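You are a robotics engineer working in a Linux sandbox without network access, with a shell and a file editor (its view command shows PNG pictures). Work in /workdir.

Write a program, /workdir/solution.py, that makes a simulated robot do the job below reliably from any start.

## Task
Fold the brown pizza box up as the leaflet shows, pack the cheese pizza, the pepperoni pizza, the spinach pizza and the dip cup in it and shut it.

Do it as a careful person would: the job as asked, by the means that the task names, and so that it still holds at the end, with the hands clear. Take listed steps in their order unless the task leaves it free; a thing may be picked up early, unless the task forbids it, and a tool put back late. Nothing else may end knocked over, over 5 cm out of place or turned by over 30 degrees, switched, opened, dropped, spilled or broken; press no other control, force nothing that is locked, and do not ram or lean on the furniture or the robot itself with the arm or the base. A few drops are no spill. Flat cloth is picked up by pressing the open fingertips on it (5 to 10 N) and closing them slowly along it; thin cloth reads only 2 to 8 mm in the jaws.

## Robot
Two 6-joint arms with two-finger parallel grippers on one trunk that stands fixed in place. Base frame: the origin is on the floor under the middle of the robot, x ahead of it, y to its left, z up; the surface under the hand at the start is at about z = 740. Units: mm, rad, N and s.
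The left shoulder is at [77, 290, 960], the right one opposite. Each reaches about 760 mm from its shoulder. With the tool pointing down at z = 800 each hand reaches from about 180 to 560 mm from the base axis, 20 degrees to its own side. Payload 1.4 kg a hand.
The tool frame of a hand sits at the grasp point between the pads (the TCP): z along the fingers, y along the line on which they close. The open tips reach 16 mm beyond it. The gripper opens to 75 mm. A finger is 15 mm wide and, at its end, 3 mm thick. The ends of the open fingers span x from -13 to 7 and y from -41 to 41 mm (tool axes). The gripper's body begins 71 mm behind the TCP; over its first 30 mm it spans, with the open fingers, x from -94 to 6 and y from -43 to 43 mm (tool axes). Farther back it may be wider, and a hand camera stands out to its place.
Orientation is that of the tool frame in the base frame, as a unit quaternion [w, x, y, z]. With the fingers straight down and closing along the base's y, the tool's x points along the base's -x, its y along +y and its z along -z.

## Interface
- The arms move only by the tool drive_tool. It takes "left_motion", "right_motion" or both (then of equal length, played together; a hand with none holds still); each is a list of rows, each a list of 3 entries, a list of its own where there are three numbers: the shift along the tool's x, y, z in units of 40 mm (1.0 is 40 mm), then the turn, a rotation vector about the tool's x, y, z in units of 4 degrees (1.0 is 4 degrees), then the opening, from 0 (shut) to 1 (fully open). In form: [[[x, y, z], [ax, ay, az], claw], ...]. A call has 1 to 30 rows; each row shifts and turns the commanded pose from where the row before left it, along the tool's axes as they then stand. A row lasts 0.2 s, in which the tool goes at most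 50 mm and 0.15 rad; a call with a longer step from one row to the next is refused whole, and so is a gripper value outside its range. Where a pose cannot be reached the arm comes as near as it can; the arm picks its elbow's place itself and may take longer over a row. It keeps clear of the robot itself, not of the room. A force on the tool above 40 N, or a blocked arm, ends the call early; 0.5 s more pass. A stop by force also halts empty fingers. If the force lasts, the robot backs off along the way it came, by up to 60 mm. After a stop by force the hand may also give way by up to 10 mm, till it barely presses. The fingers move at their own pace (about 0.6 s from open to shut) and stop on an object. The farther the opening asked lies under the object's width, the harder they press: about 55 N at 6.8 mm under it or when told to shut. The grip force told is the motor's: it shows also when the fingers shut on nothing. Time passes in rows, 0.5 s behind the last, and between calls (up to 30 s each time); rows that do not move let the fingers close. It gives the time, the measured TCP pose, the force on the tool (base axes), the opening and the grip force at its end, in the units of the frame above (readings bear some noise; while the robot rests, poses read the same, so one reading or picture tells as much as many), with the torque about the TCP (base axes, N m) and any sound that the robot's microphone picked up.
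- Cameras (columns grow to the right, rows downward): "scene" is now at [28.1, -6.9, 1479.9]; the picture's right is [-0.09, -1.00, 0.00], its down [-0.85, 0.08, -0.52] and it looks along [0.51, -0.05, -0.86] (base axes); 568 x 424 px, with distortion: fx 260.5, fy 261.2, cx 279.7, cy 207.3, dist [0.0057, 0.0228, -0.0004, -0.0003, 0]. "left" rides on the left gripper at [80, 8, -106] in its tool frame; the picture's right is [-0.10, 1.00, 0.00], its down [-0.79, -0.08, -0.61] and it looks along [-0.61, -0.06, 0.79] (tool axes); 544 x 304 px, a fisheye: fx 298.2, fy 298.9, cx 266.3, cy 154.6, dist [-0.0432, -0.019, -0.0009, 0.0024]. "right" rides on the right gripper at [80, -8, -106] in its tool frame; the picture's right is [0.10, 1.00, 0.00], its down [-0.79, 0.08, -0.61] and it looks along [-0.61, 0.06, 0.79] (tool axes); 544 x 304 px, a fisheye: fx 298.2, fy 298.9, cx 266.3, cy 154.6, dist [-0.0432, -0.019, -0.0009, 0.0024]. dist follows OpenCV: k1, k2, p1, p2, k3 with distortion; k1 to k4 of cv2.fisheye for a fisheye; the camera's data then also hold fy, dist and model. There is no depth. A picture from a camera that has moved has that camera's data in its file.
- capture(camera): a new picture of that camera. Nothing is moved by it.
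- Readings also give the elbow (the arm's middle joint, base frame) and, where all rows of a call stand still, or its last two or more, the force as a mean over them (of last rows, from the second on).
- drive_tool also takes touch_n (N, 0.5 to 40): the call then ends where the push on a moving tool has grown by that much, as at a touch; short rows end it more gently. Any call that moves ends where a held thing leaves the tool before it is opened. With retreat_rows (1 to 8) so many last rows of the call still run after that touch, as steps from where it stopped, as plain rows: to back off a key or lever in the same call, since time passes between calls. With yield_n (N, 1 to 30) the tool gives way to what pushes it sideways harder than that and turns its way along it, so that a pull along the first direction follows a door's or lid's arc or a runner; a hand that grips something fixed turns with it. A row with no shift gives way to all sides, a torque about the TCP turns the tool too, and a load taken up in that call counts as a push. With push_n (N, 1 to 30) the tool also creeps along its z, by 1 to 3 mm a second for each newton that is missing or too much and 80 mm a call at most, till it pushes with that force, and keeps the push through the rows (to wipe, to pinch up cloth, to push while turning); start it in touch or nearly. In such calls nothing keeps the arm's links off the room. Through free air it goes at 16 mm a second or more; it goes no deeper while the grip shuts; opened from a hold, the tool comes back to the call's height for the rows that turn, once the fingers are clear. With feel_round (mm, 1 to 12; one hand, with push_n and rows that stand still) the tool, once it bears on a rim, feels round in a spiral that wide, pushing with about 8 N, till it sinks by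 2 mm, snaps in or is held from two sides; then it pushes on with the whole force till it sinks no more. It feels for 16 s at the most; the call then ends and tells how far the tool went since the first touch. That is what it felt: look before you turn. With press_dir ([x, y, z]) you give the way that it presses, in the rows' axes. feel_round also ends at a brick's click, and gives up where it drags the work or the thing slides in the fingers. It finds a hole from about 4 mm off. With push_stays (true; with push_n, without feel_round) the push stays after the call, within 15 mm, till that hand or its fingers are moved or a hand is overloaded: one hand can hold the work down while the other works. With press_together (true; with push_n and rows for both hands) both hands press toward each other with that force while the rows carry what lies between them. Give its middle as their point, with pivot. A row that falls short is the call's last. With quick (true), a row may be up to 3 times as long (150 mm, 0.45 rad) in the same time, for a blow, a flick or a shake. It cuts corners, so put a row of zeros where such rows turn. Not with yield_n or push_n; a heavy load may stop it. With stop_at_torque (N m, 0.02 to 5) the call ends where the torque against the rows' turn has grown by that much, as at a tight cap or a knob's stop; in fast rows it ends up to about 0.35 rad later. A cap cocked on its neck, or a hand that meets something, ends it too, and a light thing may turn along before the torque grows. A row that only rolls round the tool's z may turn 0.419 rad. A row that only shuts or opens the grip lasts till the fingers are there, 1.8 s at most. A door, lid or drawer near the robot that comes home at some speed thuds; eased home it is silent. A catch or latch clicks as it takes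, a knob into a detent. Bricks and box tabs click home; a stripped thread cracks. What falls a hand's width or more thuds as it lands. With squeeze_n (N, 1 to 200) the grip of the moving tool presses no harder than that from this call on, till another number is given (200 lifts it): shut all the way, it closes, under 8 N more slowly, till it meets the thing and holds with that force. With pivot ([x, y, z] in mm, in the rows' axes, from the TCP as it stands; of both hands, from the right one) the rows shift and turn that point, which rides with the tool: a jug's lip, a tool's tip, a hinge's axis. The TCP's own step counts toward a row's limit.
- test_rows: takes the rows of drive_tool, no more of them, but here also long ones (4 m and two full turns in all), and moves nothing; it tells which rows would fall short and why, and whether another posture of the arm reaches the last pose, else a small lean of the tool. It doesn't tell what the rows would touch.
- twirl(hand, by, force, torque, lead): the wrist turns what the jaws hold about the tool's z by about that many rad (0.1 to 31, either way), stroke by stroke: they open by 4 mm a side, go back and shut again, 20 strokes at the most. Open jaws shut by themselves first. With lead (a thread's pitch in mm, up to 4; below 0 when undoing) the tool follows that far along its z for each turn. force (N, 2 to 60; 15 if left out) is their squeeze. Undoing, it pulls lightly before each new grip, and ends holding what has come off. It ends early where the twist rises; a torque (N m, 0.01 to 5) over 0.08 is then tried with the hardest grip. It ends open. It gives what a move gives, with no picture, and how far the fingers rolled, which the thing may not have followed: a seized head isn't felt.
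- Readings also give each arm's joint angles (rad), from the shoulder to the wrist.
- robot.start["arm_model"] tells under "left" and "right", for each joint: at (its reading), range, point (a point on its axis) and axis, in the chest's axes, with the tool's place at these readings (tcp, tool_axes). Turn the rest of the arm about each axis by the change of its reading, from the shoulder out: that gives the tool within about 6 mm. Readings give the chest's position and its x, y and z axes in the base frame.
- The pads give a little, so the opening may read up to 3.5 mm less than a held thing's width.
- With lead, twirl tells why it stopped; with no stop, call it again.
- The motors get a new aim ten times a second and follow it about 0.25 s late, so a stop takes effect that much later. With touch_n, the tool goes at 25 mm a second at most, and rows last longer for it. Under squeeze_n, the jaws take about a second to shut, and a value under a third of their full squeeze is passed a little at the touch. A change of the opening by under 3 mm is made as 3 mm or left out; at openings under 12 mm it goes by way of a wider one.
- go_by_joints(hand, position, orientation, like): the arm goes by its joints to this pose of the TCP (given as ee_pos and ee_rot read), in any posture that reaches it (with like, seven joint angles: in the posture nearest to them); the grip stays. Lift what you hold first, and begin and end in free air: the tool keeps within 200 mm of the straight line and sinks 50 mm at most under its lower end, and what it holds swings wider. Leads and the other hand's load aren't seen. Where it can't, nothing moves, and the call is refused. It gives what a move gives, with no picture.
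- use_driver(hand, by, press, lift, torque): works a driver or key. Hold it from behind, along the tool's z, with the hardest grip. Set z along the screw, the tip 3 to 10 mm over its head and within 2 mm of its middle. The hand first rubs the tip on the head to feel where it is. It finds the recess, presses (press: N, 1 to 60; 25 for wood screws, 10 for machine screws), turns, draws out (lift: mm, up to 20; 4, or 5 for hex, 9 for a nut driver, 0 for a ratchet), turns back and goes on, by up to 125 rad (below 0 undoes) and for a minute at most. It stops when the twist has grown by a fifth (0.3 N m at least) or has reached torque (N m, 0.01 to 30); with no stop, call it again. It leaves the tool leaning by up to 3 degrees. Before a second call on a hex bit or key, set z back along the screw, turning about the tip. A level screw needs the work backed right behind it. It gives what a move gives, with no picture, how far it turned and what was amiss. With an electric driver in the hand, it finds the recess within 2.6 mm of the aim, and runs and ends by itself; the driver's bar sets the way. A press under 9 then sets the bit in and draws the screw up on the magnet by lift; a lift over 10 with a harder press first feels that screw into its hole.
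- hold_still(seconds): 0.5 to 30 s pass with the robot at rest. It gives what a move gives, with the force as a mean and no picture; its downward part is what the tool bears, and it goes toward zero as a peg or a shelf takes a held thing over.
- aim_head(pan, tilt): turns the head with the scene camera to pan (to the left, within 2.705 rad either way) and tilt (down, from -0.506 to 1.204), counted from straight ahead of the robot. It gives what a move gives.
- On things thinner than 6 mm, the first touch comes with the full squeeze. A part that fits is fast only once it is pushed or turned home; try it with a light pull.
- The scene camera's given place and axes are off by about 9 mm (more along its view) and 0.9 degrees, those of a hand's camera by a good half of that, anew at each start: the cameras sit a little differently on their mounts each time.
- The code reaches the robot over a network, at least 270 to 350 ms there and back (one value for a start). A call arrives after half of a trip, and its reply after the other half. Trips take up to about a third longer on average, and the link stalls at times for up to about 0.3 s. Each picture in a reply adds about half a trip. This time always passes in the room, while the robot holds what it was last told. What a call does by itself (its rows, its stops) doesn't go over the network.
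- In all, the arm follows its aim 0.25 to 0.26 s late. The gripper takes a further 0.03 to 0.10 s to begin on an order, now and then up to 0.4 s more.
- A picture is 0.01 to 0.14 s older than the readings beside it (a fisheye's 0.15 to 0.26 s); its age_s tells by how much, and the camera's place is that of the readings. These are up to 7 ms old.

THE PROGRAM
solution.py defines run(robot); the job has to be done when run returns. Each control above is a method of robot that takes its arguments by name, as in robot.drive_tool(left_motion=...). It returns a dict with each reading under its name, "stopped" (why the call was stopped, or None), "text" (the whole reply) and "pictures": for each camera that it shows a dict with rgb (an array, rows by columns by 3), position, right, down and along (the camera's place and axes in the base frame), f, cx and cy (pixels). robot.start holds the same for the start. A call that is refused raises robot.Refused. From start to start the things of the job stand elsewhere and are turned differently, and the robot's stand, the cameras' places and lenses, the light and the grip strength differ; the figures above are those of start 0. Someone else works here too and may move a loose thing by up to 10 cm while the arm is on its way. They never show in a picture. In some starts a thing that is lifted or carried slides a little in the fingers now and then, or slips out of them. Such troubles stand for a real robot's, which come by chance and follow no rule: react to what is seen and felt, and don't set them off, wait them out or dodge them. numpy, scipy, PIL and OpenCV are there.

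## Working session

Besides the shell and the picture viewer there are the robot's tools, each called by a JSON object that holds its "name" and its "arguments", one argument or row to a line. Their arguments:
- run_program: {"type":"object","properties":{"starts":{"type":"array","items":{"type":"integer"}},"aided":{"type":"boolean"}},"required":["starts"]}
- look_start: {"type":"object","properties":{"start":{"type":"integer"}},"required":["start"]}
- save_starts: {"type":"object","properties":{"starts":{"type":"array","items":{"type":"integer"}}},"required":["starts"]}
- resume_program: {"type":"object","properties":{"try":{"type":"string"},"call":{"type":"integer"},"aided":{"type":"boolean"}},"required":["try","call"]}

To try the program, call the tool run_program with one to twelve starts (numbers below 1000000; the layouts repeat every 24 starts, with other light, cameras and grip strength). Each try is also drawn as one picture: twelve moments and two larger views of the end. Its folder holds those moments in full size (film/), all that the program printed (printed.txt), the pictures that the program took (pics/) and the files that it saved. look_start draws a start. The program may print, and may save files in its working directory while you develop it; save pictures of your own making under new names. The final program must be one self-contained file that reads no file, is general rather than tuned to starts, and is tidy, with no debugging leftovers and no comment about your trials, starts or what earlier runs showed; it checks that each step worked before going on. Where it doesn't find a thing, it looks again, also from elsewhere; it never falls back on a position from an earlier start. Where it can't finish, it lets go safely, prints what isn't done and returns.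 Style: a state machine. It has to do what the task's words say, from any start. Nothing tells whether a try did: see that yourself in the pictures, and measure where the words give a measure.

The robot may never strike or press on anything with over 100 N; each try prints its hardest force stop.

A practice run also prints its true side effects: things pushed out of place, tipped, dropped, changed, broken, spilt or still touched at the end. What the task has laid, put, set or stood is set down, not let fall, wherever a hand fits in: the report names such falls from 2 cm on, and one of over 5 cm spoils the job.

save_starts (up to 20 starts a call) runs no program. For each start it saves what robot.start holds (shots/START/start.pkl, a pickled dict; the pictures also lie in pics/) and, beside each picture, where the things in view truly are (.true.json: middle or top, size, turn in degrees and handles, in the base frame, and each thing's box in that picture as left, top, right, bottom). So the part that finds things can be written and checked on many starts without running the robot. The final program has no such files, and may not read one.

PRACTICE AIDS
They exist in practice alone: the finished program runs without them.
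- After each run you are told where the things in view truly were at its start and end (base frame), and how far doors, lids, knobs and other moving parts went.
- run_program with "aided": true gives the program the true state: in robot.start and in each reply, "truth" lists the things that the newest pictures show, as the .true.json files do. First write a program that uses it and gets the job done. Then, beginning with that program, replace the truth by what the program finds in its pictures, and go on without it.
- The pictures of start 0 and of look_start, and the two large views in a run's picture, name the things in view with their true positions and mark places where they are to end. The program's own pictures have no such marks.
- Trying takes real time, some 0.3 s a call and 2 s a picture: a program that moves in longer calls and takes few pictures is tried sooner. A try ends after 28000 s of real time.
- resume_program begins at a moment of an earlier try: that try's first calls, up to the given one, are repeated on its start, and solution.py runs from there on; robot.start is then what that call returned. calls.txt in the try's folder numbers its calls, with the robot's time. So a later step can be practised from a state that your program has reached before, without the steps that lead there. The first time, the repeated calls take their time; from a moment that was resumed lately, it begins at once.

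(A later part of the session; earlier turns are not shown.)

```bash
cd /workdir; cat src/f_hands.py
```

```text
# ---------------------------------------------------------------- what the hands do

def leanings(tilts, ways=8, rolls=8):
    """Tool axes that lean from plumb by each of these tilts, all ways round and in all rolls, and the tilt of each."""
    circle = lambda n: rot(Z, np.arange(n) * 360 / n)[:, :, 0]
    pairs = [(rot(axis, tilt) @ plumb(way), tilt) for tilt in tilts for axis in circle(ways if tilt else 1) for way in circle(rolls)]
    return tuple(np.array(part) for part in zip(*pairs))


class Crease:
    """The crease of a panel, across from a point of its free edge."""
    SPRING = .026    # N mm for each degree that it is bent from its rest and each mm of its length

    def __init__(self, box, name, spot):
        _, at, out, _ = PANELS[name]
        flat = box.folded({name: 0})
        self.name, self.width = name, (spot - at) @ out
        self.foot = flat.place(name, spot - out * self.width)
        self.out, self.up = flat.ways(name)
        self.length = np.ptp(PANELS[name][3] @ np.cross(out, Z)[:2])
        self.rest = box.angles[name]

    def along(self, angle):
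        return self.out * np.cos(np.radians(angle)) + self.up * np.sin(np.radians(angle))

    def normal(self, angle):
        return self.along(angle + 90)

    def at(self, angle, radius, behind=0.):
        return self.foot + self.along(angle) * radius - self.normal(angle) * behind

    def moment(self, angle):
        """What it takes to bend it so far: it springs, and beyond a limit it also takes a set."""
        return self.SPRING * self.length * np.clip(angle - self.rest, 0, .4 * angle + 7)

    def scoop(self, sign, lean, end, hangs):
        """Strokes by which the outer finger of the open hand takes a panel up and bends it over. A panel that lies on the table is
        first pried up by friction on its edge, so that the finger can get under it."""
        def aim(angle, under, push, shift=0 * Z, bears=1):
            grip = np.interp(angle, (55, 100), (1, .45))
            tip = V(4, 37.5 * grip * sign, 16)
            point = self.at(angle, self.width) - np.interp(angle, (35, 90), (under, 12)) * Z
            point = point if angle < 90 else self.at(angle, self.width - np.interp(angle, (90, 120), (12, 16)), 1.5)
            level = np.interp(angle, (35, 60, 120, 145, 170), (push, *bend * V(1, 1, .55, .1)))
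            level *= np.clip((angle - self.rest + 10) / 50, 0, 1) if self.rest > 30 else 1
            force = Z * np.interp(angle, (0, 10, 45, 100, 130, 170), (3, 8, 7, 0, -.9 * bend, -1.6 * bend)) - self.out * level
            force = force * bears if point[2] > TABLE + .5 or hangs else V(*force[:2] * bears, -7)
            return Aim(point + shift, rot(self.out, lean) @ plumb(self.out, sign * Y, tip), grip, tip, force, springy=angle > 65)

        strokes, start, bend = [], self.rest * (self.rest > 15), 1.8 * self.length / self.width
        if not start and not hangs:
            strokes = [[aim(0, 1.5, 0, 8 * self.out, 0)], [aim(0, 1.5, 6), aim(0, 1.5, 20)],
                       [aim(angle, 1.5, 20) for angle in range(5, 31, 5)] + [aim(25, 1.5, 10), aim(20, 1.5, 4), aim(18, 1.5, 0, 10 * self.out, 0)]]
            start = 9
        under = 8 if hangs else min(1.5 + self.width * np.sin(np.radians(start)), 12)
        marks = [start] + [mark for mark in (40, 76, 96, 114, 132, 150) if start + 15 < mark < end - 8] + [end]
        arcs = [[aim(angle, under, 10) for angle in np.linspace(a, b, int((b - a) / 6) + 2)[1:]] for a, b in zip(marks, marks[1:])]
        back = np.linspace(end, .6 * end - 18, 6)
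        return [*strokes, [aim(start, under, 0, (8 + start / 10) * self.out, 0)], [aim(start, under, 10)], *arcs,
                [aim(angle, 12, 0, bears=max(1 - k / 3, 0)) for k, angle in enumerate(back)] + [aim(back[-1], 12, 0, 5 * self.out + 25 * Z, 0)]]

    def roll(self, sign, lean, end, rest, righting):
        """Strokes by which a hand takes an upright ear loosely between its fingers, from above, and rolls it round its crease.
        That pushes a loose side out, so the hand at last pinches the ear and draws the side in by so many degrees."""
        down = np.cross(self.out, self.up) * -np.sign(np.cross(self.out, self.up)[2])

        def aim(angle, grip=.2, pushes=1):
            R = lean @ frame(down, sign * self.along(angle))
            play = max(6 - 10 * abs(R[:, 2] @ self.normal(angle)) / (R[:, 2] @ down), 0)
            return Aim(self.at(angle, 38, -play * pushes) + 9.5 * down, R, grip, V(2, 0, 6), squeeze=10)

        way = [aim(angle) for angle in np.linspace(self.rest, end, 20)[1:]]
        way[-1] = way[-1].but(force=self.normal(end) * self.moment(end) / 38)
        held = aim(rest, 0, 0)
        drawn = held.shifted(np.radians(righting) * (30 * self.along(90) + 46 * down))
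        righted = [held] * 6 + [held.towards(drawn.but(force=3 * down), min(k / 6, 1)) for k in range(1, 17)]
        return [[aim(self.rest, .5, 0)], [aim(self.rest, .2, 0)], way,
                [aim(angle, .2, 0) for angle in np.linspace(end, rest, 8)] + (righted if righting else [])
                + [drawn.but(grip=.35)] * 2 + [held.shifted(-35 * down, grip=.35)]]


class Front(Crease):
    """The front wall, the wall top and the inner wall, which roll up together. The curl is the sum of the upper two creases."""
    SPRING, INNER = .04, 44.2

    def __init__(self, box, x):
        super().__init__(box, 'front wall', V(x, -144.5, 0))
        self.curl = box.angles['wall top'] + box.angles['inner wall']

    def touch(self, wall, curl, radius, behind=0.):
        """A point of the inner wall, and the force there that holds all three creases so."""
        top = 3.5 * self.along(wall + np.clip(curl - 10, curl / 2, 96))
        knee = self.at(wall, self.width) + top
        point = knee + top + radius * self.along(wall + curl) - behind * self.normal(wall + curl)
        levers = np.cross(np.cross(self.out, self.up), [point - self.foot, point - knee])
        moments = self.moment(wall), np.interp(curl - self.curl, (0, 24, 100), (0, 170, 250))
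        return point, levers.T @ np.linalg.solve(levers @ levers.T + 30 * np.eye(2), moments)

    def scoop(self, sign, lean):
        """Strokes by which the outer finger of the open hand pries the edge up, gets under it and bends all three creases."""
        def aim(wall, curl, under, push, shift=0 * Z, bears=1):
            grip = np.interp(wall + curl, (70, 130), (1, .45))
            tip = V(4, 37.5 * grip * sign, 16)
            point, force = self.touch(wall, curl, self.INNER) if wall + curl < 90 else self.touch(wall, curl, self.INNER - 12, 1.5)
            force = force - np.interp(wall, (20, 50), (push, 0)) * unit(point - self.foot) + np.interp(wall, (30, 55), (5, 0)) * Z
            point = point - np.interp(wall + curl, (40, 89, 90), (under, max(under, 12 * (under > 2)), 0)) * Z
            force = force * bears if point[2] > TABLE + .5 else V(*force[:2] * bears, -7)
            return Aim(point + shift, rot(self.out, lean) @ plumb(self.out, sign * Y, tip), grip, tip, force)

        strokes, wall, curl = [], self.rest, self.curl
        if wall + curl / 2 < 14:
            beside, grasp = aim(0, 0, 1.5, 0, 8 * self.out, 0), [aim(0, 0, 1.5, 11)]
            pry = lambda *pairs: [aim(0, 0, 1.5, 7)] + [aim(a, .9 * a, 1.5, push) for a, push in pairs]
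            strokes = [[beside], grasp, pry((2, 5), (4, 5), (7, 5), (4, 4), (2, 2)) + [aim(1, 1, 1.5, 0, 3 * self.out, 0), beside], grasp,
                       pry(*((a, 5) for a in (2, 4, 7, 10, 14, 18, 22, 26, 30)), (22, 3), (15, 1)) + [aim(12, 8, 1.5, 0, 6 * self.out, 0)]]
            wall, curl = 8, 2
        way = [(a, np.interp(a, (wall, 45, 90), (curl, max(curl, 36), 66))) for a in np.arange(90, wall + 2, -5)[::-1]] + [(90, c) for c in range(72, 103, 6)]
        arc = [aim(a, c, 12, 2) for a, c in way]
        back = [aim(a, c, 12, 0, bears=max(1 - k / 4, 0)) for k, (a, c) in enumerate(np.linspace(way[-1], (45, 42), 7))]
        return [*strokes, [aim(wall, curl, 12, 0, 9 * self.out, 0)], [aim(wall, curl, 12, 3)], arc[:5], arc[5:-6], arc[-6:], back + [back[-1].shifted(8 * self.out + 25 * Z)]]

    def tuck(self, sign, lean):
        """Strokes by which one finger curls the inner wall over and down, while the other comes to bear on the front wall's top.
        The jaws shut aslant, which lifts the inner wall, so that its tabs slide over the floor and do not jam."""
        corner = self.at(90, self.width + .5, 1.5)

        def aim(wall, curl, behind=1.5):
            point, force = self.touch(wall, curl, 33, behind)
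            R = rot(np.cross(Z, self.out), -np.interp(curl, (80, 130), (0, 17))) @ rot(self.out, lean) @ plumb(np.cross(self.out, Z) * sign)
            grip = (54 if curl <= 90 else (point - corner) @ R[:, 1] * sign + np.interp(curl, (115, 145), (14, 0))) / 75
            tip = V(4, (37.5 * grip + np.interp(wall + curl, (150, 180), (3, 0))) * sign, 16)
            force = force if curl < 100 else -np.interp(curl, (120, 145), (1, 4)) * self.out - np.interp(curl, (125, 145), (8, 13)) * Z
            return Aim(point, R, grip, tip, force)

        way = [(a, np.interp(a, (self.rest, 90), (self.curl, max(self.curl, 78)))) for a in np.linspace(self.rest, 90, 9)]
        last = aim(90, 155).by_tip(TIPS).but(force=-4 * self.out - 6 * Z, squeeze=45)
        shut = last.shifted(7 * sign * -last.R[:, 1], grip=0., force=-5 * self.out - 12 * Z)
        seated = shut.shifted(4 * self.out + Z, R=rot(np.cross(self.out, Z), 10) @ shut.R, force=-3 * self.out - 18 * Z)
        away = seated.but(grip=.5, force=0 * Z)
        return [[aim(*way[0], 14).but(force=0 * Z)], [aim(*pair) for pair in way], [aim(90, c) for c in range(int(way[-1][1]) + 6, 121, 6)],
                [aim(90, c) for c in range(125, 156, 5)], [last, last.towards(shut, .5)] + [shut] * 8, [seated] * 4,
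                [seated.but(squeeze=13)] * 6, [seated.but(squeeze=8)] * 6, [away] * 3 + [away.shifted(-38 * away.R[:, 2])]]


class Lid(Crease):
    """The back wall and the lid, which rise together, and the flap at their end. The slope is the sum of the first two creases."""
    LENGTH, FLAP = 183.3, 39.3

    def __init__(self, box):
        super().__init__(box, 'back wall', V(0, 144.4, 0))
        self.slope, self.flap = self.rest + box.angles['lid'], box.angles['flap']
        self.hinge = np.cross(self.out, Z)

    def touch(self, wall, slope, radius, behind=0.):
        return self.at(wall, self.width) + radius * self.along(slope) - behind * self.normal(slope)

    def push(self, sign, lean, wall, slope, radius, tilt, grip=0., off=0.):
        """The aim of a hand whose leading finger pushes on the lid's outside."""
        R = rot(self.out, lean) @ rot(self.hinge, -tilt) @ plumb(self.out, sign * Y)
        force = self.normal(slope) * np.interp(slope, (self.slope, 115, 180), (0, 170, 230)) / radius
        return Aim(self.touch(wall, slope, radius, 2 + off), R, grip, V(2, -sign * (37.5 * grip + 2), 16), force)

    def lift(self, sign, lean):
        """Strokes by which a hand lifts the lid by its flap, so that it stays off the table, then gets under it
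        and brings the back wall upright."""
        def pinch(slope, grip=0., off=0.):
            along = self.along(slope + self.flap)
            R = rot(self.normal(slope + self.flap), lean) @ frame(-along, sign * self.hinge)
            return Aim(self.touch(.4 * slope, slope, self.LENGTH) + (self.FLAP - 17 + off) * along, R, grip, squeeze=14)

        def aim(slope):
            radius, tilt = np.interp(slope, (55, 100), (163, 55)), np.interp(slope, (30, 70), (38, 62))
            under = (self.LENGTH - radius) * np.tan(np.radians(max(102 - tilt - slope, 0)))
            return self.push(self.roll_of(pinch(0)), 0, np.interp(slope, (0, 70, 115), (0, 42, 90)), slope, radius, tilt, off=min(under, 25))

        start, first = max(self.slope, 0), aim(11).but(force=0 * Z)
        strokes = [[pinch(start, .6, 30), pinch(start, .6)], [pinch(start)] * 4, [pinch(slope) for slope in np.linspace(start, 58, 12)[1:]],
                   [pinch(slope) for slope in (46, 34, 22)] + [pinch(20, .5)] * 2 + [pinch(20, .5, 35)]]
        back = [aim(slope).but(force=0 * Z) for slope in (105, 90, 75)]
        return [*strokes * (self.slope < 14), [first.shifted(60 * self.out + 130 * Z), first.shifted(60 * self.out), first],
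                *([aim(slope) for slope in np.linspace(a, b, 7)[1:]] for a, b in ((11, 40), (40, 80), (80, 118))),
                back + [back[-1].shifted(110 * self.out + 50 * Z)]]

    def roll_of(self, aim):
        return np.sign(aim.R[:, 1] @ self.out)

    def lower(self, sign, lean, slope):
        """The aim of an open hand whose one finger pushes the lid over, near its crease, so that the back wall is upright
        before the wings get to the ears. The other finger comes to stand behind the back wall."""
        tilt = np.interp(slope, (75, 120, 140, 156, 172), (62, 50, 42, 34, 21))
        return self.push(sign, lean, np.interp(slope, (self.slope, 115), (self.rest, 90)), slope, 55, tilt, .88)

    def slope_at(self, point):
        """The lid's slope under a fingertip that pushes on it."""
        lever = point - self.at(90, self.width)
        return np.degrees(np.arctan2(lever @ Z, lever @ self.out) % (2 * np.pi) + 1 / norm(lever))

    def guide(self, before, height, push=0., tilt=-1.):
        """The aim of open fingers whose sides make a steep ramp for the flap's edge, so far before the lid's crease and so high."""
        point = self.foot - before * self.out + (height - CARD / 2) * Z
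        return Aim(point, frame(rot(self.hinge, tilt) @ -Z, self.out), .9, V(6, 0, 15), push * self.out)


class Hands(Rig):
    """Looks, presses and folds."""
    AXES, TILTS = leanings((0, 15, 30, 42, 54))

    def stances(self, hand, points, costs, obstacles, avoid=None, limit=50., grip=0.):
        """The cost and the aim of the best way for the fingertips to stand on one of the points, clear of the obstacles
        and of the other arm's balls to avoid. Open fingers both stand."""
        level = abs(self.AXES[:, 2, 1]) * grip < .01
        R, tilts = self.AXES[level], self.TILTS[level]
        q = hand.joints(points[:, None], R, TIPS).reshape(-1, 6)
        cost = (costs[:, None] + (tilts / 30) ** 2).ravel() + np.maximum(22 - slack(q), 0) / 8
        order = np.argsort(cost)[:(slack(q) > 6).sum()]
        best = limit, None
        for part in np.array_split(order, len(order) // 200 + 1):
            if not len(part) or cost[part[0]] > best[0]:
                break
            gaps = self.clearance(hand, q[part], grip, obstacles) + 2
            if avoid is not None:
                gaps = np.minimum(gaps, gap(hand.balls(q[part], grip, GUARD), avoid) - 14)
            total = cost[part] + np.where(gaps > 2, np.maximum(20 - gaps, 0) / 8, np.inf)
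            point, axes = divmod(part[total.argmin()], len(R))
            best = min(best, (total.min(), Aim(points[point], R[axes], grip)), key=lambda pair: pair[0])
        return best

    def land(self, hand, aim, depth=15.):
        """Comes down on the surface that lies about at the aim. Tells whether it is there."""
        self.move(hand, aim.shifted(5 * Z), speed=10)
        free = hand.force[2]
        for down in np.arange(1, depth, 1.7):
            self.move(hand, aim.shifted(-down * Z), speed=3)
            if hand.force[2] > np.clip(free + 3, 4.5, 6):
                self.felt(hand, aim.point[2] - .5)
                return True
        return False

    def press(self, hand, aim, force):
        """Presses the shut fingertips on the card."""
        self.travel(hand, aim.shifted(16 * Z))
        if not self.land(hand, aim):
            raise Trouble('nothing is felt under the fingertips')
        self.move(hand, hand.aim.but(point=V(*hand.aim.point[:2], hand.now().point[2]), force=-Z * force), still=2)
        self.bear_down(hand, force)

    def bear_down(self, hand, force):
        """Goes a little deeper till the hand presses down with about that force."""
        for _ in range(3):
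            short = force - (hand.force[2] - hand.load()[2]) / 2
            if short > 2.5:
                self.move(hand, hand.aim.shifted(-Z * min(short / 2, 4)), speed=1.5, still=2)

    def expect_box(self):
        """Makes sure that nobody has moved the box since it was last looked at."""
        if self.whereabouts(self.view(), [self.box], 130, 300):
            raise Trouble('the box is not where it was')

    def whereabouts(self, view, guesses, span, margin=60):
        """The box's rough place if a view shows it, by that margin, away from where it is thought to be, else None."""
        plan = Plan(view)
        score, box = plan.search([guess.moved(*guess.centre[:2], guess.yaw + turn) for guess in guesses for turn in range(-48, 49, 3)], span)
        if self.box: say('whereabouts', (box.centre - self.box.centre)[:2], box.yaw - self.box.yaw, score - plan.search(guesses, 4)[0])
        return box if not self.box or score > plan.search(guesses, 4)[0] + margin else None

    def let_up(self, *hands):
        """Ends a press without dragging the card."""
        self.follow({hand: [hand.aim.shifted(4 * Z, force=0 * Z), hand.aim.shifted(30 * Z, force=0 * Z)] for hand in hands}, speed=9)

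    def bearing(self, stance, aims):
        """The aims of a working hand and of the other, which presses the card down and bears against it.
        The level part of each force is turned toward that other hand, so that the box does not swing round."""
        pairs = []
        for aim in aims:
            level, toward = aim.force * [1, 1, 0], unit((stance.point - aim.point) * [1, 1, 0])
            if not stance.grip and level @ toward > .8 * norm(level) > 0:
                level = toward * (level @ level) / (level @ toward)
            pairs.append((aim.but(force=level + aim.force[2] * Z), stance.but(force=stance.force[2] * Z - .6 * level)))
        return zip(*pairs)

    def work(self, hand, aims, **options):
        holder = self.other(hand)
        self.follow(dict(zip((hand, holder), self.bearing(holder.aim, aims))), **options)

    def viewpoints(self, hand, targets, distances):
        """Aims from which the hand's camera sees one of the targets just ahead of the open fingers, and their joints."""
        R = self.AXES[self.TILTS < 45][:, None, None]
        offset = hand.mount[0] - TIPS + V(-.44, 0, .9) * V(*distances)[:, None]
        points = np.array(targets)[:, None] - apply(R, offset)
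        R = np.broadcast_to(R, (*points.shape, 3)).reshape(-1, 3, 3)
        points = points.reshape(-1, 3)
        q, other = hand.joints(points, R, TIPS), self.other(hand)
        good = np.flatnonzero((slack(q) > 8) & (points[:, 2] > TABLE + 75))
        good = good[(self.clearance(hand, q[good], 1, self.obstacles()) > 25)
                    & (gap(hand.balls(q[good], 1, GUARD), other.balls(other.sent, other.aim.grip, GUARD)) > 25)]
        return [Aim(points[i], R[i], 1.) for i in good], q[good]

    def look_from(self, hand, aim):
        self.travel(hand, aim)
        self.move(hand, aim, still=2)
        return self.view(hand)

    def vantage(self, names, old=False):
        """The hand and the aim from which the edges best show how these creases stand. An edge shows well by its flutes
        or against the table."""
        box, options = self.box, []
        moving = box.carried(names[:1])
        motions = np.array([box.folded({name: box.angles[name] + 1}).rim[0] - box.rim[0] for name in names])
        for hand in self.hands:
            for aim in self.viewpoints(hand, [box.rim[0][box.CUT & moving].mean(0)], (250,) if old else (200, 250))[0]:
                view = hand.lens_at(aim)
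                index, point, across, backed = view.outline(box, box.CUT)
                ground = view.on_level(point, TABLE)
                clear = ~backed & (ground[:, 0] > self.table_edge + 10) & (self.before_leaflet(ground) > 0)
                weight = np.where(clear | ((box.rim[2][index] * unit(view.p - point)).sum(1) > .4), 1, .3)
                if old: weight = np.where(backed, .7, 1)
                shifts = ((view.project(point + motions[:, index]) - view.project(point)) * across).sum(-1) * weight * moving[index]
                told = np.linalg.slogdet(shifts @ shifts.T + np.eye(len(names)))[1] / len(names) + (not old) * np.log((clear & ~moving[index]).sum() + 10)
                options.append((told - abs(hand.command(aim) - hand.q).max() / 5, hand, aim))
        for _, hand, aim in sorted(options, key=lambda option: -option[0])[:20]:
            if self.route(hand, aim)[2] > 5:
                return hand, aim
        raise Trouble('no hand can get a view of the box')

    def calibrate(self, hand, looks=6):
        """Looks at the flat blank from the postures that show much of it and tell most about the arm's errors."""
        first, views = 12 * self.hands.index(hand), []
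        aims, q = self.viewpoints(hand, [self.box.at(x, y) for x in (-50, 50) for y in (-110, 0, 120, 250)], (230, 290))
        shown = np.array([hand.lens_at(aim).shows(self.box.rim[0][self.box.CUT][::6], 20).mean() for aim in aims])
        seen = np.array([hand.dependence(joints) for joints in q]) / np.repeat([1.2, .3], 3)[:, None]
        known, told = np.linalg.inv(self.doubt[first:first + 12, first:first + 12]), seen.transpose(0, 2, 1) @ seen
        for _ in range(looks):
            choice = (np.linalg.slogdet(known + told)[1] - .25 * abs(q - hand.q).max(1) - 6 * np.maximum(.55 - shown, 0)).argmax()
            known, shown[choice] = known + told[choice], 0
            views.append(self.look_from(hand, aims[choice]))
        shifts = [shift for view in views if (shift := hand.camera_shift(view)) is not None]
        hand.shift = np.median(shifts, 0) if shifts else hand.shift
        for view in views:
            hand.place_camera(view)
            looks -= self.fit(view, least=.75)
        if looks > 2:
            raise Trouble(f'the {hand.name} camera does not find the blank')

    def drag(self, goal, spots):
        """Slides the box to the goal with both hands pressed on it, each on one of its flat spots. They creep on the card,
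        so they go farther than it does."""
        box, stance, avoid = self.box, {}, None
        way = [box.moved(*(box.centre + (goal.centre - box.centre) * share * 1.3)[:2], box.yaw + (goal.yaw - box.yaw) * share * 1.5)
               for share in np.linspace(0, 1, 7)]
        for hand, flat in zip(self.hands[::-box.lid_side], spots):
            ends = np.array([[end.at(x, y, CARD) for x, y in flat] for end in (box, way[-1])])
            reach = norm((ends - hand.arm.base)[..., :2])
            nearest = ends[..., 0].min(0)
            costs = np.maximum(reach - 430, 0).sum(0) / 40 + np.maximum(375 - nearest, 0) / 6 + 99 * (nearest < self.table_edge + 20)
            _, aim = self.stances(hand, ends[0], costs, self.obstacles(), avoid)
            if aim is None:
                raise Trouble('no place to press on the box')
            spot = (aim.point - box.centre) @ box.axes
            stance[hand] = spot, aim
            avoid = hand.sweep([aim.but(point=step.at(*spot)) for step in way])
        for hand, (_, aim) in stance.items():
            self.press(hand, aim, 10)
        plans = {}
        for hand, (spot, _) in stance.items():
            points = [hand.aim.point + step.at(*spot) - box.at(*spot) for step in way]
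            pulls = 4.3 * unit(np.gradient(points, axis=0))
            plans[hand] = [hand.aim.but(point=point, force=pull - 10 * Z) for point, pull in zip(points, pulls)]
        self.box = goal
        self.unsettle(10, 2.5)
        self.follow(plans, speed=8, still=2)
        for _ in range(2):
            lags = {hand: (aims[-1].point - hand.now().point) * [1, 1, 0] for hand, aims in plans.items()}
            self.follow({hand: [hand.aim.shifted(lag + 4 * unit(lag))] for hand, lag in lags.items()}, speed=6, still=2)
        self.follow({hand: [hand.aim.but(point=hand.now().point, force=-10 * Z)] for hand in plans}, speed=8)
        self.let_up(*self.hands)

    def brace(self, worker, aims, spots, boxes, limit, grip):
        """The cost and the aim of the best press for the other hand while the worker goes through its aims.
        Shut fingertips have to stand in the line of the push."""
        points = np.array([self.box.at(x, y, CARD) for x, y in spots])
        start = max(aims, key=lambda aim: norm(aim.force[:2]))
        off_line = np.degrees(np.arccos(np.clip(unit((points - start.point)[:, :2]) @ unit(start.force[:2]), -1, 1))) * (not grip)
        costs = (off_line / 16) ** 2 + norm(points - start.point) / 150
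        costs[(points[:, 0] < self.table_edge + 15 + 35 * grip) | (off_line > 33)] = np.inf
        hands, (centres, radii) = (worker, self.other(worker)), worker.sweep(aims)
        for margin in (0, 8, 16, 30):
            cost, stance = self.stances(hands[1], points, costs, self.obstacles(*boxes), (centres, radii + margin), limit, grip)
            if not stance or min(gap(*(hand.balls(hand.command(aim), aim.grip, GUARD) for hand, aim in zip(hands, pair)))
                                 for pair in zip(*self.bearing(stance.but(force=-25 * Z), aims))) > 13:
                return cost, stance
        return limit, None

    def strain(self, hand, aims):
        """How awkward these aims are for a hand; endless where it cannot go through them."""
        q = np.array([hand.joints(aim.point, aim.R, aim.tip) for aim in aims])
        if slack(q).min() < 2 or min(slack(hand.command(aim)) for aim in aims) < -3:
            return np.inf
        grips, loose = np.array([aim.grip for aim in aims]), self.obstacles(None)
        standing = self.box.folded(dict.fromkeys(self.outcomes[-1], 0)).balls
        room = min(self.clearance(hand, q, grips, loose).min(), gap(hand.ends(q, grips), loose).min() - 3,
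                   gap(hand.balls(q, grips, HULL[HULL[:, 3] < -45]), standing).min() - 3)
        return np.inf if room < -1 else max(20 - slack(q).min(), 0) / 8 + max(6 - room, 0) / 4

    def team(self, options, spots, boxes, grip=0.):
        """Of the options (cost, hand, parts of its aims), the best together with a press of the other hand on one of the spots."""
        best = 20., None
        options = [(cost + self.strain(hand, sum(parts, [])[::2]), hand, parts) for cost, hand, parts in options]
        for cost, hand, parts in sorted(options, key=lambda option: option[0])[:16]:
            if cost + 1 < best[0]:
                aims = sum((part[::-3] for part in parts), [parts[0][0], parts[0][0].shifted(25 * Z)])
                more, stance = self.brace(hand, aims, spots, boxes, best[0] - cost, grip)
                if stance:
                    best = cost + more, (hand, parts, stance)
        if best[1] is None:
            raise NoRoom('the two hands find no room')
        hand, parts, stance = best[1]
        say('team', round(best[0], 1), hand.name, (parts[0][0].point - self.box.centre) @ self.box.axes, parts[0][0].R[:, 2].round(2).tolist(), 'holder', (stance.point - self.box.centre) @ self.box.axes, stance.R[:, 2].round(2).tolist())
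        return best[1]

    def bend(self, hand, strokes, stance, press, dwell):
        """One hand presses the card down; the other makes its strokes on a panel, and dwells before the last, which lets it go."""
        holder, first, offset, stiffness = self.other(hand), strokes[0][0].but(force=0 * Z), 0 * Z, 1.
        self.park(hand)
        self.unsettle(3, 1)
        self.press(holder, stance, press)
        self.expect_box()
        self.travel(hand, first.shifted(22 * Z))
        if strokes[0][0].force[2] < 0 and self.land(hand, first):
            offset = (hand.now(first.tip).point[2] - TABLE) * Z
        for stroke in strokes[:-1]:
            self.work(hand, [aim.shifted(offset, force=aim.force * (stiffness if aim.springy else 1)) for aim in stroke], speed=5, squeeze_n=stroke[-1].squeeze)
            push = hand.aim.force * [1, 1, 0]
            if stroke[-1].springy and norm(push) > 4:
                stiffness = np.clip(stiffness * (hand.load() @ push) / (push @ push), .6, 1.7)
            peek(hand, 'stroke')
            if (hand.now(hand.aim.tip).point - hand.aim.point) @ unit(push) > 20:
                self.work(hand, [hand.aim.but(force=0 * Z)], speed=10)
                raise Trouble('the finger has slipped off the card')
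        if hand.aim.springy and -hand.aim.force[2] > norm(push):
            self.bear_down(hand, 17)
        peek(hand, 'over', 0)
        self.wait(dwell)
        self.work(hand, strokes[-1], speed=10, squeeze_n=strokes[-1][-1].squeeze)
        self.assume()
        self.park(hand)
        self.let_up(holder)
```

```bash
cd /workdir; cat src/g_job.py src/f_pack.py
```

```text
# ---------------------------------------------------------------- the job

FRONT = ('front wall', 'wall top', 'inner wall')
LID = ('back wall', 'lid')
ENDS_OF_BOX = ('far ', 'near ')
LOCKED = 245            # the least sum of the front's creases with the tabs in their slots
SET = .65               # the share of a bend, beyond its first 11 degrees, that stays


@dataclass(frozen=True)
class Fold:
    """A step of the leaflet."""
    plan: str               # the method that plans it
    creases: tuple
    least: float            # what they add up to when it is done
    rest: float = 0.        # where a single crease should come to rest
    most: float = 0.        # how far it may be bent for that


FOLDS = (*(Fold('plan_side', (end + 'side',), 81, 91, 160) for end in ENDS_OF_BOX),
         *(Fold('plan_ear', (end + 'front ear',), 78, 93, 165) for end in ENDS_OF_BOX),
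         Fold('plan_front', FRONT, 80), Fold('plan_tuck', FRONT, LOCKED),
         *(Fold('plan_ear', (end + 'back ear',), 66, 88, 165) for end in ENDS_OF_BOX),
         *(Fold('plan_wing', (end + 'wing',), 88, 95, 172) for end in ENDS_OF_BOX),
         Fold('plan_flap', ('flap',), 46, 54, 125))
LID_UP = Fold('plan_lid', LID, 35)


class Job:
    """The state machine: each state is a method that gives the name of the next. Every step that touches the box is followed
    by 'inspect', which measures what it did, and by 'choose', which repeats it or goes on."""
    MOST_TRIES, MOST_TROUBLES = 3, 14

    def __init__(self, robot):
        self.rig = Packer(robot)
        self.tries, self.troubles, self.calibrated = Counter(), 0, False
        self.fold, self.farther, self.places = None, Counter(), []
        self.place, self.thing, self.packed, self.undone = None, None, {}, 'the box is not folded'

    def step(self, state):
        try:
            return getattr(self, state)()
        except (Trouble, self.rig.robot.Refused) as trouble:
            print(f'{state}: {trouble}')
            self.troubles += 1
            self.rig.withdraw()
            return 'give_up' if self.troubles > self.MOST_TROUBLES else 'inspect' if self.calibrated else 'survey'

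    def give_up(self):
        self.rig.withdraw()
        print('Not finished:', self.undone)

    # Looking

    def overview(self, guesses, span):
        """Clears the view and finds the box, in one of these states, with the scene camera; if need be from other sides."""
        rig = self.rig
        for hand in rig.hands:
            rig.park(hand)
        for pan in (None, .3, -.3):
            if pan is not None:
                rig.note(rig.robot.aim_head(pan=pan, tilt=1.))
            view = rig.view()
            found = rig.whereabouts(view, guesses, span)
            if found:
                rig.box = found
                rig.unsettle(span / 13, 3)
            placed = [guess.moved(*rig.box.centre[:2], rig.box.yaw) for guess in guesses if guess.lid_side == rig.box.lid_side]
            free = list(rig.outcomes[-1])
            rig.box = fold_to_fit([view], placed, free, (20, 10, 5)) if free else placed[0]
            seen = rig.fit(view, skip=free)
            if pan is not None:
                rig.note(rig.robot.aim_head(pan=0., tilt=1.))
            if seen:
                return view, placed
        raise Trouble('the box is not found')

    def survey(self):
        rig = self.rig
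        rig.box = None
        rig.forget()
        rig.note(rig.robot.aim_head(pan=0., tilt=1.))
        for hand in rig.hands:
            rig.park(hand, afresh=True)
        view, _ = self.overview([Box(450, -84 * side, 0, side) for side in (1, -1)], 400)
        plan = Plan(view)
        rig.table_edge, rig.leaflet = plan.table_edge(), plan.leaflet(rig.box)
        return 'calibrate'

    def calibrate(self):
        rig = self.rig
        before = rig.view()
        for hand in rig.hands:
            rig.calibrate(hand)
            rig.park(hand)
        after = rig.view()
        before.p, before.R = after.p, after.R
        for view in (before, after):
            view.register(rig.box, np.diag(np.repeat([20., 1], 3) ** 2))
        say('moved px', norm(before.project(rig.box.rim[0]) - after.project(rig.box.rim[0])).max())
        if norm(before.project(rig.box.rim[0]) - after.project(rig.box.rim[0])).max() > 1.5:
            raise Trouble('the blank has been moved')
        self.calibrated = True
        return 'inspect'

    def inspect(self):
        """Finds the box and the things, and measures the creases that the last step has worked on."""
        rig = self.rig
        view, guesses = self.overview([rig.box.folded(outcome) for outcome in rig.outcomes], 130)
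        self.note_table(view)
        free = list(rig.outcomes[-1])
        if free:
            close = rig.look_from(*rig.vantage(self.fold.creases))
            rig.fit(close, skip=free)
            guesses = [guess.moved(*rig.box.centre[:2], rig.box.yaw) for guess in (rig.box, *guesses)]
            rig.box = fold_to_fit([close, view], guesses, free)
            measured(self, free, view, close, guesses)
            short = self.fold.rest - rig.box.folds(self.fold.creases)
            if 0 < short < .6 * self.fold.rest:
                self.farther[self.fold] += min(short / SET, 15)
            if rig.box.folds(FRONT) > LOCKED:
                rig.box = rig.box.folded({end + name: 90 for end in ENDS_OF_BOX for name in ('side', 'front ear')})
        rig.outcomes = [{}]
        return 'choose'

    def note_table(self, view):
        """Notes where the things and their boards are, and the best place for the box."""
        rig, plan = self.rig, Plan(view)
        rig.table_edge, rig.leaflet = plan.table_edge(), plan.leaflet(rig.box)
        rig.feet = rig.things_in(view)
        if self.thing in rig.feet:
            self.note_packed(rig.feet[self.thing])
        rig.feet = {**{thing: foot for thing, foot in rig.feet.items() if not rig.box.holds(foot)},
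                    **{thing: rig.box.at(*spot) for thing, spot in self.packed.items()}}
        rig.boards = plan.boards(rig.box, rig.table_edge, [foot for foot in rig.feet.values() if not rig.box.holds(foot)])
        self.note_places(plan)

    def note_places(self, plan):
        """Ranks the places to which the box can be slid: square to the robot, within easy reach, clear of the other things.
        The sides are best taken up well on the table or well over its edge."""
        rig, box, room = self.rig, self.rig.box, plan.room(self.rig.box, self.rig.table_edge)
        creased = box.angles['flap'] > 40
        least = max(rig.table_edge + 102, 395) if creased else 395
        goals = np.array([(*box.centre[:2], box.yaw)] + [(least + x, y, 0) for x in range(-40, 31, 5) for y in range(-204, 205, 6)])
        outline = np.unique(((box.rim[0] - box.centre) @ box.axes * [.1, .1 * box.lid_side, 0]).round(), axis=0) * 10

        def placed(points, poses):
            return points @ rot(Z, poses[:, 2]).transpose(0, 2, 1) + poses[:, None] * [1, 1, 0]

        gaps = [sample(room, plan.cells(placed(outline, goals[0] + (goals - goals[0]) * share))[..., ::-1]).min(1) for share in (.33, .67, 1)]
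        x, y, yaw = goals.T
        costs = abs(x - least) + abs(y + 84 * box.lid_side) / 2 + 5 * abs(yaw) + 4 * np.maximum(45 - gaps[-1], 0) + 20 * np.maximum(10 - np.min(gaps, 0), 0)
        if creased:
            costs += 3 * np.maximum(least - x, 0) * (least > 395)
        else:
            far_side = placed(np.array([(91, y * box.lid_side, 0) for y in range(-150, 330, 30)]), goals)
            costs += 4 * np.maximum(130 - rig.before_leaflet(far_side).min(1), 0)
            costs += 6 * np.maximum(23 - abs(x - rig.table_edge - 133), 0) * (box.angles['near side'] < 40)
        order = 1 + costs[1:].argsort()
        self.places = [box.moved(*goals[i]) for i in order if costs[i] < costs[order[0]] + 250]
        self.place = self.places[0] if costs[0] > costs[order[0]] + (35 if box.angles['far side'] < 40 else 55) else None
        say('place', self.places[0].centre, round(costs[order[0]]), round(costs[0]), rig.table_edge, rig.leaflet.min(), {t.name[:4]: f.round().tolist() for t, f in rig.feet.items()})

    def note_packed(self, foot):
        """Counts the thing in hand as packed if that place, where it has been seen, is in the box."""
        if self.rig.box.holds(foot):
            self.packed[self.thing] = (foot - self.rig.box.centre) @ self.rig.box.axes
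            self.thing = None

    def choose(self):
        """Picks the first step that is not done yet."""
        rig, box = self.rig, self.rig.box
        folds = [fold for fold in FOLDS if box.folds(fold.creases) < fold.least]
        loose = [thing for thing in THINGS if thing not in self.packed]
        self.fold = folds[0] if folds else LID_UP
        if folds:
            state, what = 'seat' if box.folds(FRONT) > LOCKED and rig.clicks < 2 and not self.tries['seat', self.fold] else 'make_fold', self.fold
            self.undone = f'the {what.creases[0]} is not folded, nothing is packed and the box is not shut'
        elif loose:
            state, self.thing, what = 'pack', loose[0], loose[0]
            self.undone = f'not packed: {", ".join(thing.name for thing in loose)}; the box is not shut'
        elif box.folds(LID) < 176.5:
            state = 'make_fold' if box.folds(LID) < LID_UP.least else 'shut' if box.folds(LID) < 168 else 'press_lid'
            what, self.undone = LID_UP, 'the box is not shut'
        else:
            return 'finish'
        if self.place and box.folds(LID) < 10 and self.tries['shift', what] < 3 and not self.tries['make_room', what]:
            state = 'shift'
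        self.tries[state, what] += 1
        return state if self.tries[state, what] <= self.MOST_TRIES else 'give_up'

    def finish(self):
        for hand in self.rig.hands:
            self.rig.park(hand)
        print('The box is folded, packed and shut.')

    # Folding

    def make_fold(self):
        try:
            plan = getattr(self, self.fold.plan)()
        except NoRoom:
            return 'make_room'
        self.rig.bend(*plan)
        return 'inspect'

    def make_room(self):
        """Finds the best place for the box at which the hands can make the fold."""
        rig, box, tried = self.rig, self.rig.box, [self.rig.box]
        self.tries['make_room', self.fold] += 1
        for place in self.places:
            if len(tried) < 20 and min(norm(place.centre - other.centre) for other in tried) > 17:
                tried.append(place)
                rig.box = box.moved(*place.centre[:2], 0)
                try:
                    getattr(self, self.fold.plan)()
                    self.place = rig.box
                    return 'shift'
                except NoRoom:
                    continue
                finally:
                    rig.box, rig.outcomes = box, [{}]
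        return 'give_up'

    def shift(self):
        floor = [(0, 2)] if self.packed else [(x, y) for x in range(-70, 71, 20) for y in (-70, -40, -10)]
        self.rig.drag(self.place, [floor, [(x, y) for x in range(-70, 71, 20) for y in (230, 260)]])
        return 'inspect'

    def seat(self):
        """Presses the inner wall right down, so that its tabs click home."""
        rig = self.rig
        aims = [(hand, Aim(rig.box.at(0, -91, 52), plumb(way * rig.box.axes[:, 1]), .8)) for hand in rig.hands for way in (1, -1)]
        hand, aim = min(aims, key=lambda pair: rig.strain(pair[0], pair[1:]) + norm(pair[1].point - pair[0].arm.base) / 100)
        rig.press(hand, aim, 32)
        rig.let_up(hand)
        return 'inspect'

    # The plan for a fold is the working hand, its strokes, the other hand's stance and press, and the seconds to hold the bend.

    def overbend(self):
        return min(self.fold.rest / SET + 11 + self.farther[self.fold], self.fold.most)

    def plan_panel(self, edges, spots):
        """Takes a panel up at one of these points of its edge and bends it over, while the other hand presses on one of the spots."""
        rig, (name,), angle = self.rig, self.fold.creases, self.overbend()
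        creases = [Crease(rig.box, name, V(*edge, 0)) for edge in edges]
        options = [(abs(lean) / 12, hand, crease.scoop(sign, lean, angle, crease.at(0, crease.width + 10)[0] < rig.table_edge))
                   for hand in rig.hands for crease in creases for lean in (0, -14, 14) for sign in (1, -1)]
        return *rig.team(options, spots, [rig.box.folded({name: a}) for a in (45, 90, angle)]), 28, 12

    def plan_side(self):
        name, = self.fold.creases
        sign = PANELS[name][2][0]
        self.rig.expect([name.replace('side', part) for part in ('side', 'front ear', 'back ear')], (45, 0, 0), (88, -12, -12))
        return self.plan_panel([(140 * sign, y) for y in range(-60, 61, 30)], [(x * sign, y) for x in range(-35, 26, 15) for y in range(-80, 81, 20)])

    def plan_wing(self):
        sign = PANELS[self.fold.creases[0]][2][0]
        self.rig.expect(self.fold.creases, [45], [96])
        return self.plan_panel([(127.7 * sign, y) for y in range(215, 291, 25)], [(x * sign, y) for x in range(-35, 26, 15) for y in range(170, 311, 20)])

    def plan_flap(self):
        self.rig.expect(self.fold.creases, [28], [60])
        return self.plan_panel([(x, 367) for x in (-30, 0, 30)], [(x, y) for x in range(-40, 41, 20) for y in range(195, 271, 15)])

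    def plan_ear(self):
        rig, (name,), angle = self.rig, self.fold.creases, self.overbend()
        toward = PANELS[name][2][1]
        crease = Crease(rig.box, name, V(138 * np.sign(PANELS[name][3][0, 0]), 127 * toward, 0))
        options = [((tilt / 18) ** 2, hand, crease.roll(sign, rot(np.cross(crease.foot - hand.arm.base, Z), tilt), angle, self.fold.rest, 22 * (toward < 0)))
                   for hand in rig.hands for tilt in (0, 10, 20, 30) for sign in (1, -1)]
        spots = [(x, y) for x in range(-40, 41, 20) for y in ((0, 20, 40, 60, 80) if toward < 0 else (-50, -30, 200, 230, 260, 290))]
        rig.expect([name], [45], [88])
        return *rig.team(options, spots, [rig.box.folded({name: a}) for a in (90, angle)], grip=.8), 16, 12

    def team_for_front(self, strokes, rows):
        rig = self.rig
        options = [(abs(lean) / 12 + abs(x) / 25, hand, strokes(Front(rig.box, x), sign, lean))
                   for hand in rig.hands for x in (0, -15, 15) for lean in (0, -14, 14) for sign in (1, -1)]
        boxes = [rig.box.folded(dict(zip(FRONT, (90, a, a)))) for a in (30, 50)]
        return rig.team(options, [(x, y) for x in range(-40, 41, 20) for y in rows], boxes, grip=.8)

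    def plan_front(self):
        self.rig.expect(FRONT, (22, 15, 0), (52, 47, 2))
        return *self.team_for_front(Front.scoop, range(-10, 61, 14)), 18, 10

    def plan_tuck(self):
        self.rig.clicks = 0
        self.rig.expect(FRONT, (55, 55, 35), (88, 75, 60), (90, 83, 96))
        return *self.team_for_front(Front.tuck, (60, 80, 120, 160)), 20, 1

    def plan_lid(self):
        rig = self.rig
        options = [(abs(lean) / 12, hand, Lid(rig.box).lift(sign, lean)) for hand in rig.hands for lean in (0, -14, 14) for sign in (1, -1)]
        boxes = [rig.box.folded(dict(zip(LID, angles))) for angles in ((45, 30), (90, 28))]
        rig.expect(LID, (14, 8), (42, 11))
        return *rig.team(options, [(x, y) for x in (-8, 0, 8) for y in (-12, -4, 4)], boxes), 15, 5

    # Packing and shutting

    def pack(self):
        rig = self.rig
        in_sight = self.thing in rig.feet and self.tries['pack', self.thing] % 3
        foot = rig.feet[self.thing] if in_sight else rig.seek(self.thing)
        self.note_packed(foot)
        if self.thing:
            rig.transfer(self.thing, foot)
        return 'inspect'

    def expect_lid(self):
        rest = min(self.rig.box.angles['flap'], 70)
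        self.rig.expect((*LID, 'flap'), (90, 90, 88), (88, 76, rest), (48, 38, rest))

    def shut(self):
        self.expect_lid()
        self.rig.shut()
        return 'inspect'

    def press_lid(self):
        """Pushes a lid that stands a little ajar right down."""
        rig = self.rig
        self.expect_lid()
        hand, top = rig.hands[::rig.box.lid_side][1], Lid(rig.box).guide(166, 50.5)
        rig.travel(hand, top.shifted(60 * Z))
        rig.press_down(hand, top)
        rig.let_up(hand)
        return 'inspect'


def run(robot):
    job, state = Job(robot), 'survey'
    while state:
        state = job.step(state)


class Packer(Hands):
    """Also carries the things into the box and shuts it."""
    SQUEEZE = 3.2

    def things_in(self, view):
        """The foot of each thing that a view shows on the table, on a board or in the box."""
        feet = {}
        for thing, tops in sightings(view).items():
            for top in tops[::-1]:
                if top[0] > self.table_edge - 60 and self.before_leaflet(top) > -10:
                    ground = TABLE + (CARD if self.box.holds(top) else BOARD)
                    feet[thing] = view.on_level(top, ground + thing.level) - thing.level * Z
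        return feet

    def seek(self, thing):
        """Looks for a thing with the hands' cameras, in the box and all over the table."""
        spots = [(hand, V(x, y * hand.arm.side, TABLE)) for x, y in ((420, 90), (400, 420), (620, 420), (500, 620), (560, 200)) for hand in self.hands]
        for hand, spot in spots:
            self.park(self.other(hand))
            aims = sorted(self.viewpoints(hand, [spot], (330,))[0], key=lambda aim: (aim.R @ hand.mount[1])[2, 2])
            aim = next((aim for aim in aims[:12] if self.route(hand, aim)[2] > 5), None)
            feet = self.things_in(self.look_from(hand, aim)) if aim else {}
            if thing in feet:
                return feet[thing]
        raise Trouble(f'the {thing.name} is not found')

    def side_grips(self, hand, middles, tilt, grip, obstacles):
        """The cost and the aim of the best way to hold something at one of these middles by its sides, with the tool tilted so."""
        turns = np.arange(-105, 106, 15)
        headings = np.degrees(np.arctan2(*(middles - hand.arm.base).T[1::-1]))[:, None] + turns
        R = rot(Z, headings) @ rot(Y, -tilt) @ frame(-Z, -X)
        q, gaps = hand.joints(middles[:, None], R, PADS), []
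        for up in (0, 35, 70):
            above = hand.joints(middles[:, None] + up * Z, R, PADS)
            gaps.append(self.clearance(hand, np.nan_to_num(above), grip, obstacles))
        gaps = np.min(gaps, 0)
        costs = np.where((gaps > 1) & (slack(q) > 2), np.maximum(16 - gaps, 0) / 3 + np.maximum(15 - slack(q), 0) / 6 + (turns / 70) ** 2, np.inf)
        return [(row.min(), Aim(middle, axes[row.argmin()], grip, PADS)) for row, middle, axes in zip(costs, middles, R)]

    def plan_transfer(self, thing, foot, tilts=(0, 12, 22, 30, 36, 42, 47, 51, 54)):
        """The best hand with its aims for taking a thing up and for setting it down in a free corner of the box."""
        obstacles, best = self.obstacles(), (np.inf,)
        spots = [self.box.at(x, y, CARD) for x in (-41, 41) for y in (-37, 41)]
        spots = np.array([spot for spot in spots if all(norm(spot - other) > 58 for other in self.feet.values())]).reshape(-1, 3)
        for hand, tilt in itertools.product(self.hands, tilts):
            (cost, pick), = self.side_grips(hand, foot[None] + 10.5 * Z, tilt, 1., obstacles)
            if cost < np.inf:
                for more, place in self.side_grips(hand, spots + 12.5 * Z, tilt, (thing.width + 9) / 75, obstacles):
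                    more += 3 * ((place.point - self.box.centre)[1] * hand.arm.side < 0)
                    best = min(best, (cost + more + (tilt / 25) ** 2, hand, pick, place, tilt), key=lambda option: option[0])
        if best[0] == np.inf:
            raise Trouble(f'the {thing.name} cannot be taken into the box')
        say('transfer', thing.name, round(best[0], 1), best[1].name, best[4], (best[3].point - self.box.centre) @ self.box.axes, best[2].R[:, 0].round(2), best[3].R[:, 0].round(2))
        return best[1:4]

    def approach(self, thing, foot):
        """Brings a hand before the thing and finds it with that hand's camera. Gives the plan for it."""
        for _ in range(3):
            hand, pick, place = self.plan_transfer(thing, foot)
            self.park(self.other(hand))
            view = self.look_from(hand, pick.shifted(-70 * pick.R[:, 2] + 10 * Z))
            tops = sightings(view, foot[2] - TABLE + thing.level)[thing]
            seen = next((seen for top in tops[:3] if (seen := locate(view, thing, top)) is not None), None)
            if seen is None:
                break
            foot, moved = seen, norm(seen - foot)
            say('seen', thing.name, foot, 'moved', moved, truly(thing))
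            pick = pick.but(point=foot + 10.5 * Z)
            if moved < 30 and slack(hand.command(pick)) > 1:
                return hand, pick, place
        raise Trouble(f'the {thing.name} is not found')

    def take(self, hand, thing, pick):
        """Shuts the fingers gently on the thing and lifts it."""
        self.move(hand, pick.shifted(-35 * pick.R[:, 2] + 2 * Z), speed=15, still=2)
        self.settle(hand, pick)
        peek(hand, 'width')
        for _ in range(4):
            width = hand.width
            self.move(hand, hand.aim.but(grip=0.), still=3, squeeze_n=self.SQUEEZE)
            if width - hand.width < 1 or abs(hand.width - thing.width + 1) < 2:
                break
        say('width', hand.width)
        peek(hand, 'width')
        if not -10 < hand.width - thing.width < 3:
            raise Trouble(f'the fingers have missed the {thing.name}')
        hand.cargo = thing

    def settle(self, hand, aim):
        """Goes to an aim, and makes up for what the arm falls short by."""
        self.move(hand, aim.shifted(4 * Z), speed=7, still=2)
        lag = aim.point + 4 * Z - hand.now(aim.tip).point
        self.move(hand, aim.shifted(np.clip(lag, -5, 5) * [.6, .6, 1]), speed=3, still=2)

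    def set_down(self, hand, place):
        """Lowers the thing till it all but stands, lets it go and rises."""
        self.settle(hand, place.but(grip=0.))
        hand.cargo = None
        self.move(hand, hand.aim.but(grip=place.grip), still=4)
        self.move(hand, hand.aim.shifted(55 * Z), speed=10, squeeze_n=25)

    def transfer(self, thing, foot):
        self.feet.pop(thing, None)
        hand, pick, place = self.approach(thing, foot)
        self.take(hand, thing, pick)
        try:
            self.move(hand, hand.aim.shifted(20 * Z), speed=6)
            self.travel(hand, place.shifted(25 * Z, grip=0.))
        except Trouble:
            if hand.width > thing.width - 12:
                self.travel(hand, pick.shifted(25 * Z, grip=0.))
                self.set_down(hand, pick)
            raise
        if hand.width < thing.width - 12:
            raise Trouble(f'the {thing.name} has slipped out of the fingers')
        self.set_down(hand, place)
        self.feet[thing] = place.point - 12.5 * Z

    def press_down(self, hand, top):
        """Presses the lid flush and holds it till its creases have settled."""
        self.move(hand, top.shifted(8 * Z, force=-2 * Z), top.but(force=-4 * Z), speed=5, still=2)
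        peek(hand, 'press', 0)
        self.wait(10)

    def shut(self):
        """One hand lowers the lid. The other keeps the box from sliding, then pushes the flap in and holds it there."""
        pusher, guide = self.hands[::self.box.lid_side]
        lid = Lid(self.box)
        style = min(itertools.product((1, -1), (0, -12, 12)), key=lambda style: self.strain(pusher, [lid.lower(*style, a) for a in (lid.slope, 110, 170)]))
        aims = [lid.lower(*style, slope) for slope in np.linspace(lid.slope, 165, 23)]
        stop = lid.guide(197, 36, 0, 20)

        def slope():
            return lid.slope_at(pusher.now(pusher.aim.tip).point)

        def together(guided, held):
            self.follow({guide: guided, pusher: [held.but(force=held.force[2] * Z - aim.force) for aim in guided]}, speed=4, still=2, squeeze_n=25)

        self.travel(guide, lid.guide(220, 36, 0, 20))
        self.travel(pusher, aims[0].shifted(130 * lid.out))
        self.expect_box()
        self.unsettle(5, 1.5)
        self.follow({pusher: [aims[0].shifted(15 * lid.out)], guide: [stop]})
        self.follow({pusher: aims, guide: [stop.but(force=-aim.force * [1, 1, 0]) for aim in aims]}, speed=8, still=2)
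        for _ in range(4):
            say('slope', slope())
            if slope() < 163.5:
                self.move(pusher, pusher.aim.shifted(-(165.5 - slope()) * .8 * Z), speed=3, still=2)
        self.move(guide, lid.guide(212, 36, 0, 20), lid.guide(218, 62), speed=6, still=2)
        peek(guide, 'beside', 0)
        together([lid.guide(204, 62), lid.guide(192, 62, 3), lid.guide(179, 62, 6)], pusher.aim)
        peek(guide, 'tuck', 0); say('slope', slope())
        ramp, down = lid.guide(180, 53, 6), lid.lower(*style, 173)
        down = down.but(force=down.force - 5 * Z)
        together([ramp], down)
        peek(guide, 'down', 0); say('slope', slope())
        for _ in range(4):
            if slope() < 175:
                together([ramp.but(grip=.2)] * 3 + [ramp] * 3, down)
                peek(guide, 'rub', 0); say('slope', slope())
        inside = slope() > 173 and (guide.now(ramp.tip).point - ramp.point) @ lid.out > -9
        together([ramp.shifted(4 * Z, force=0 * Z), ramp.shifted(4 * Z - 25 * lid.out, force=0 * Z)], down)
        peek(guide, 'free', 0); say('slope', slope(), inside)
        if inside:
            top = lid.guide(166, 50.5)
            self.move(guide, guide.aim.shifted(40 * Z), top.shifted(40 * Z), speed=12)
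            self.press_down(guide, top)
        back = [lid.lower(*style, a).but(force=0 * Z) for a in ((170, 160) if inside else (160, 140, 120, 100, 75))]
        self.move(pusher, *back, back[-1].shifted(60 * lid.out + 30 * Z), speed=8)
        self.let_up(guide)
        self.assume()
```

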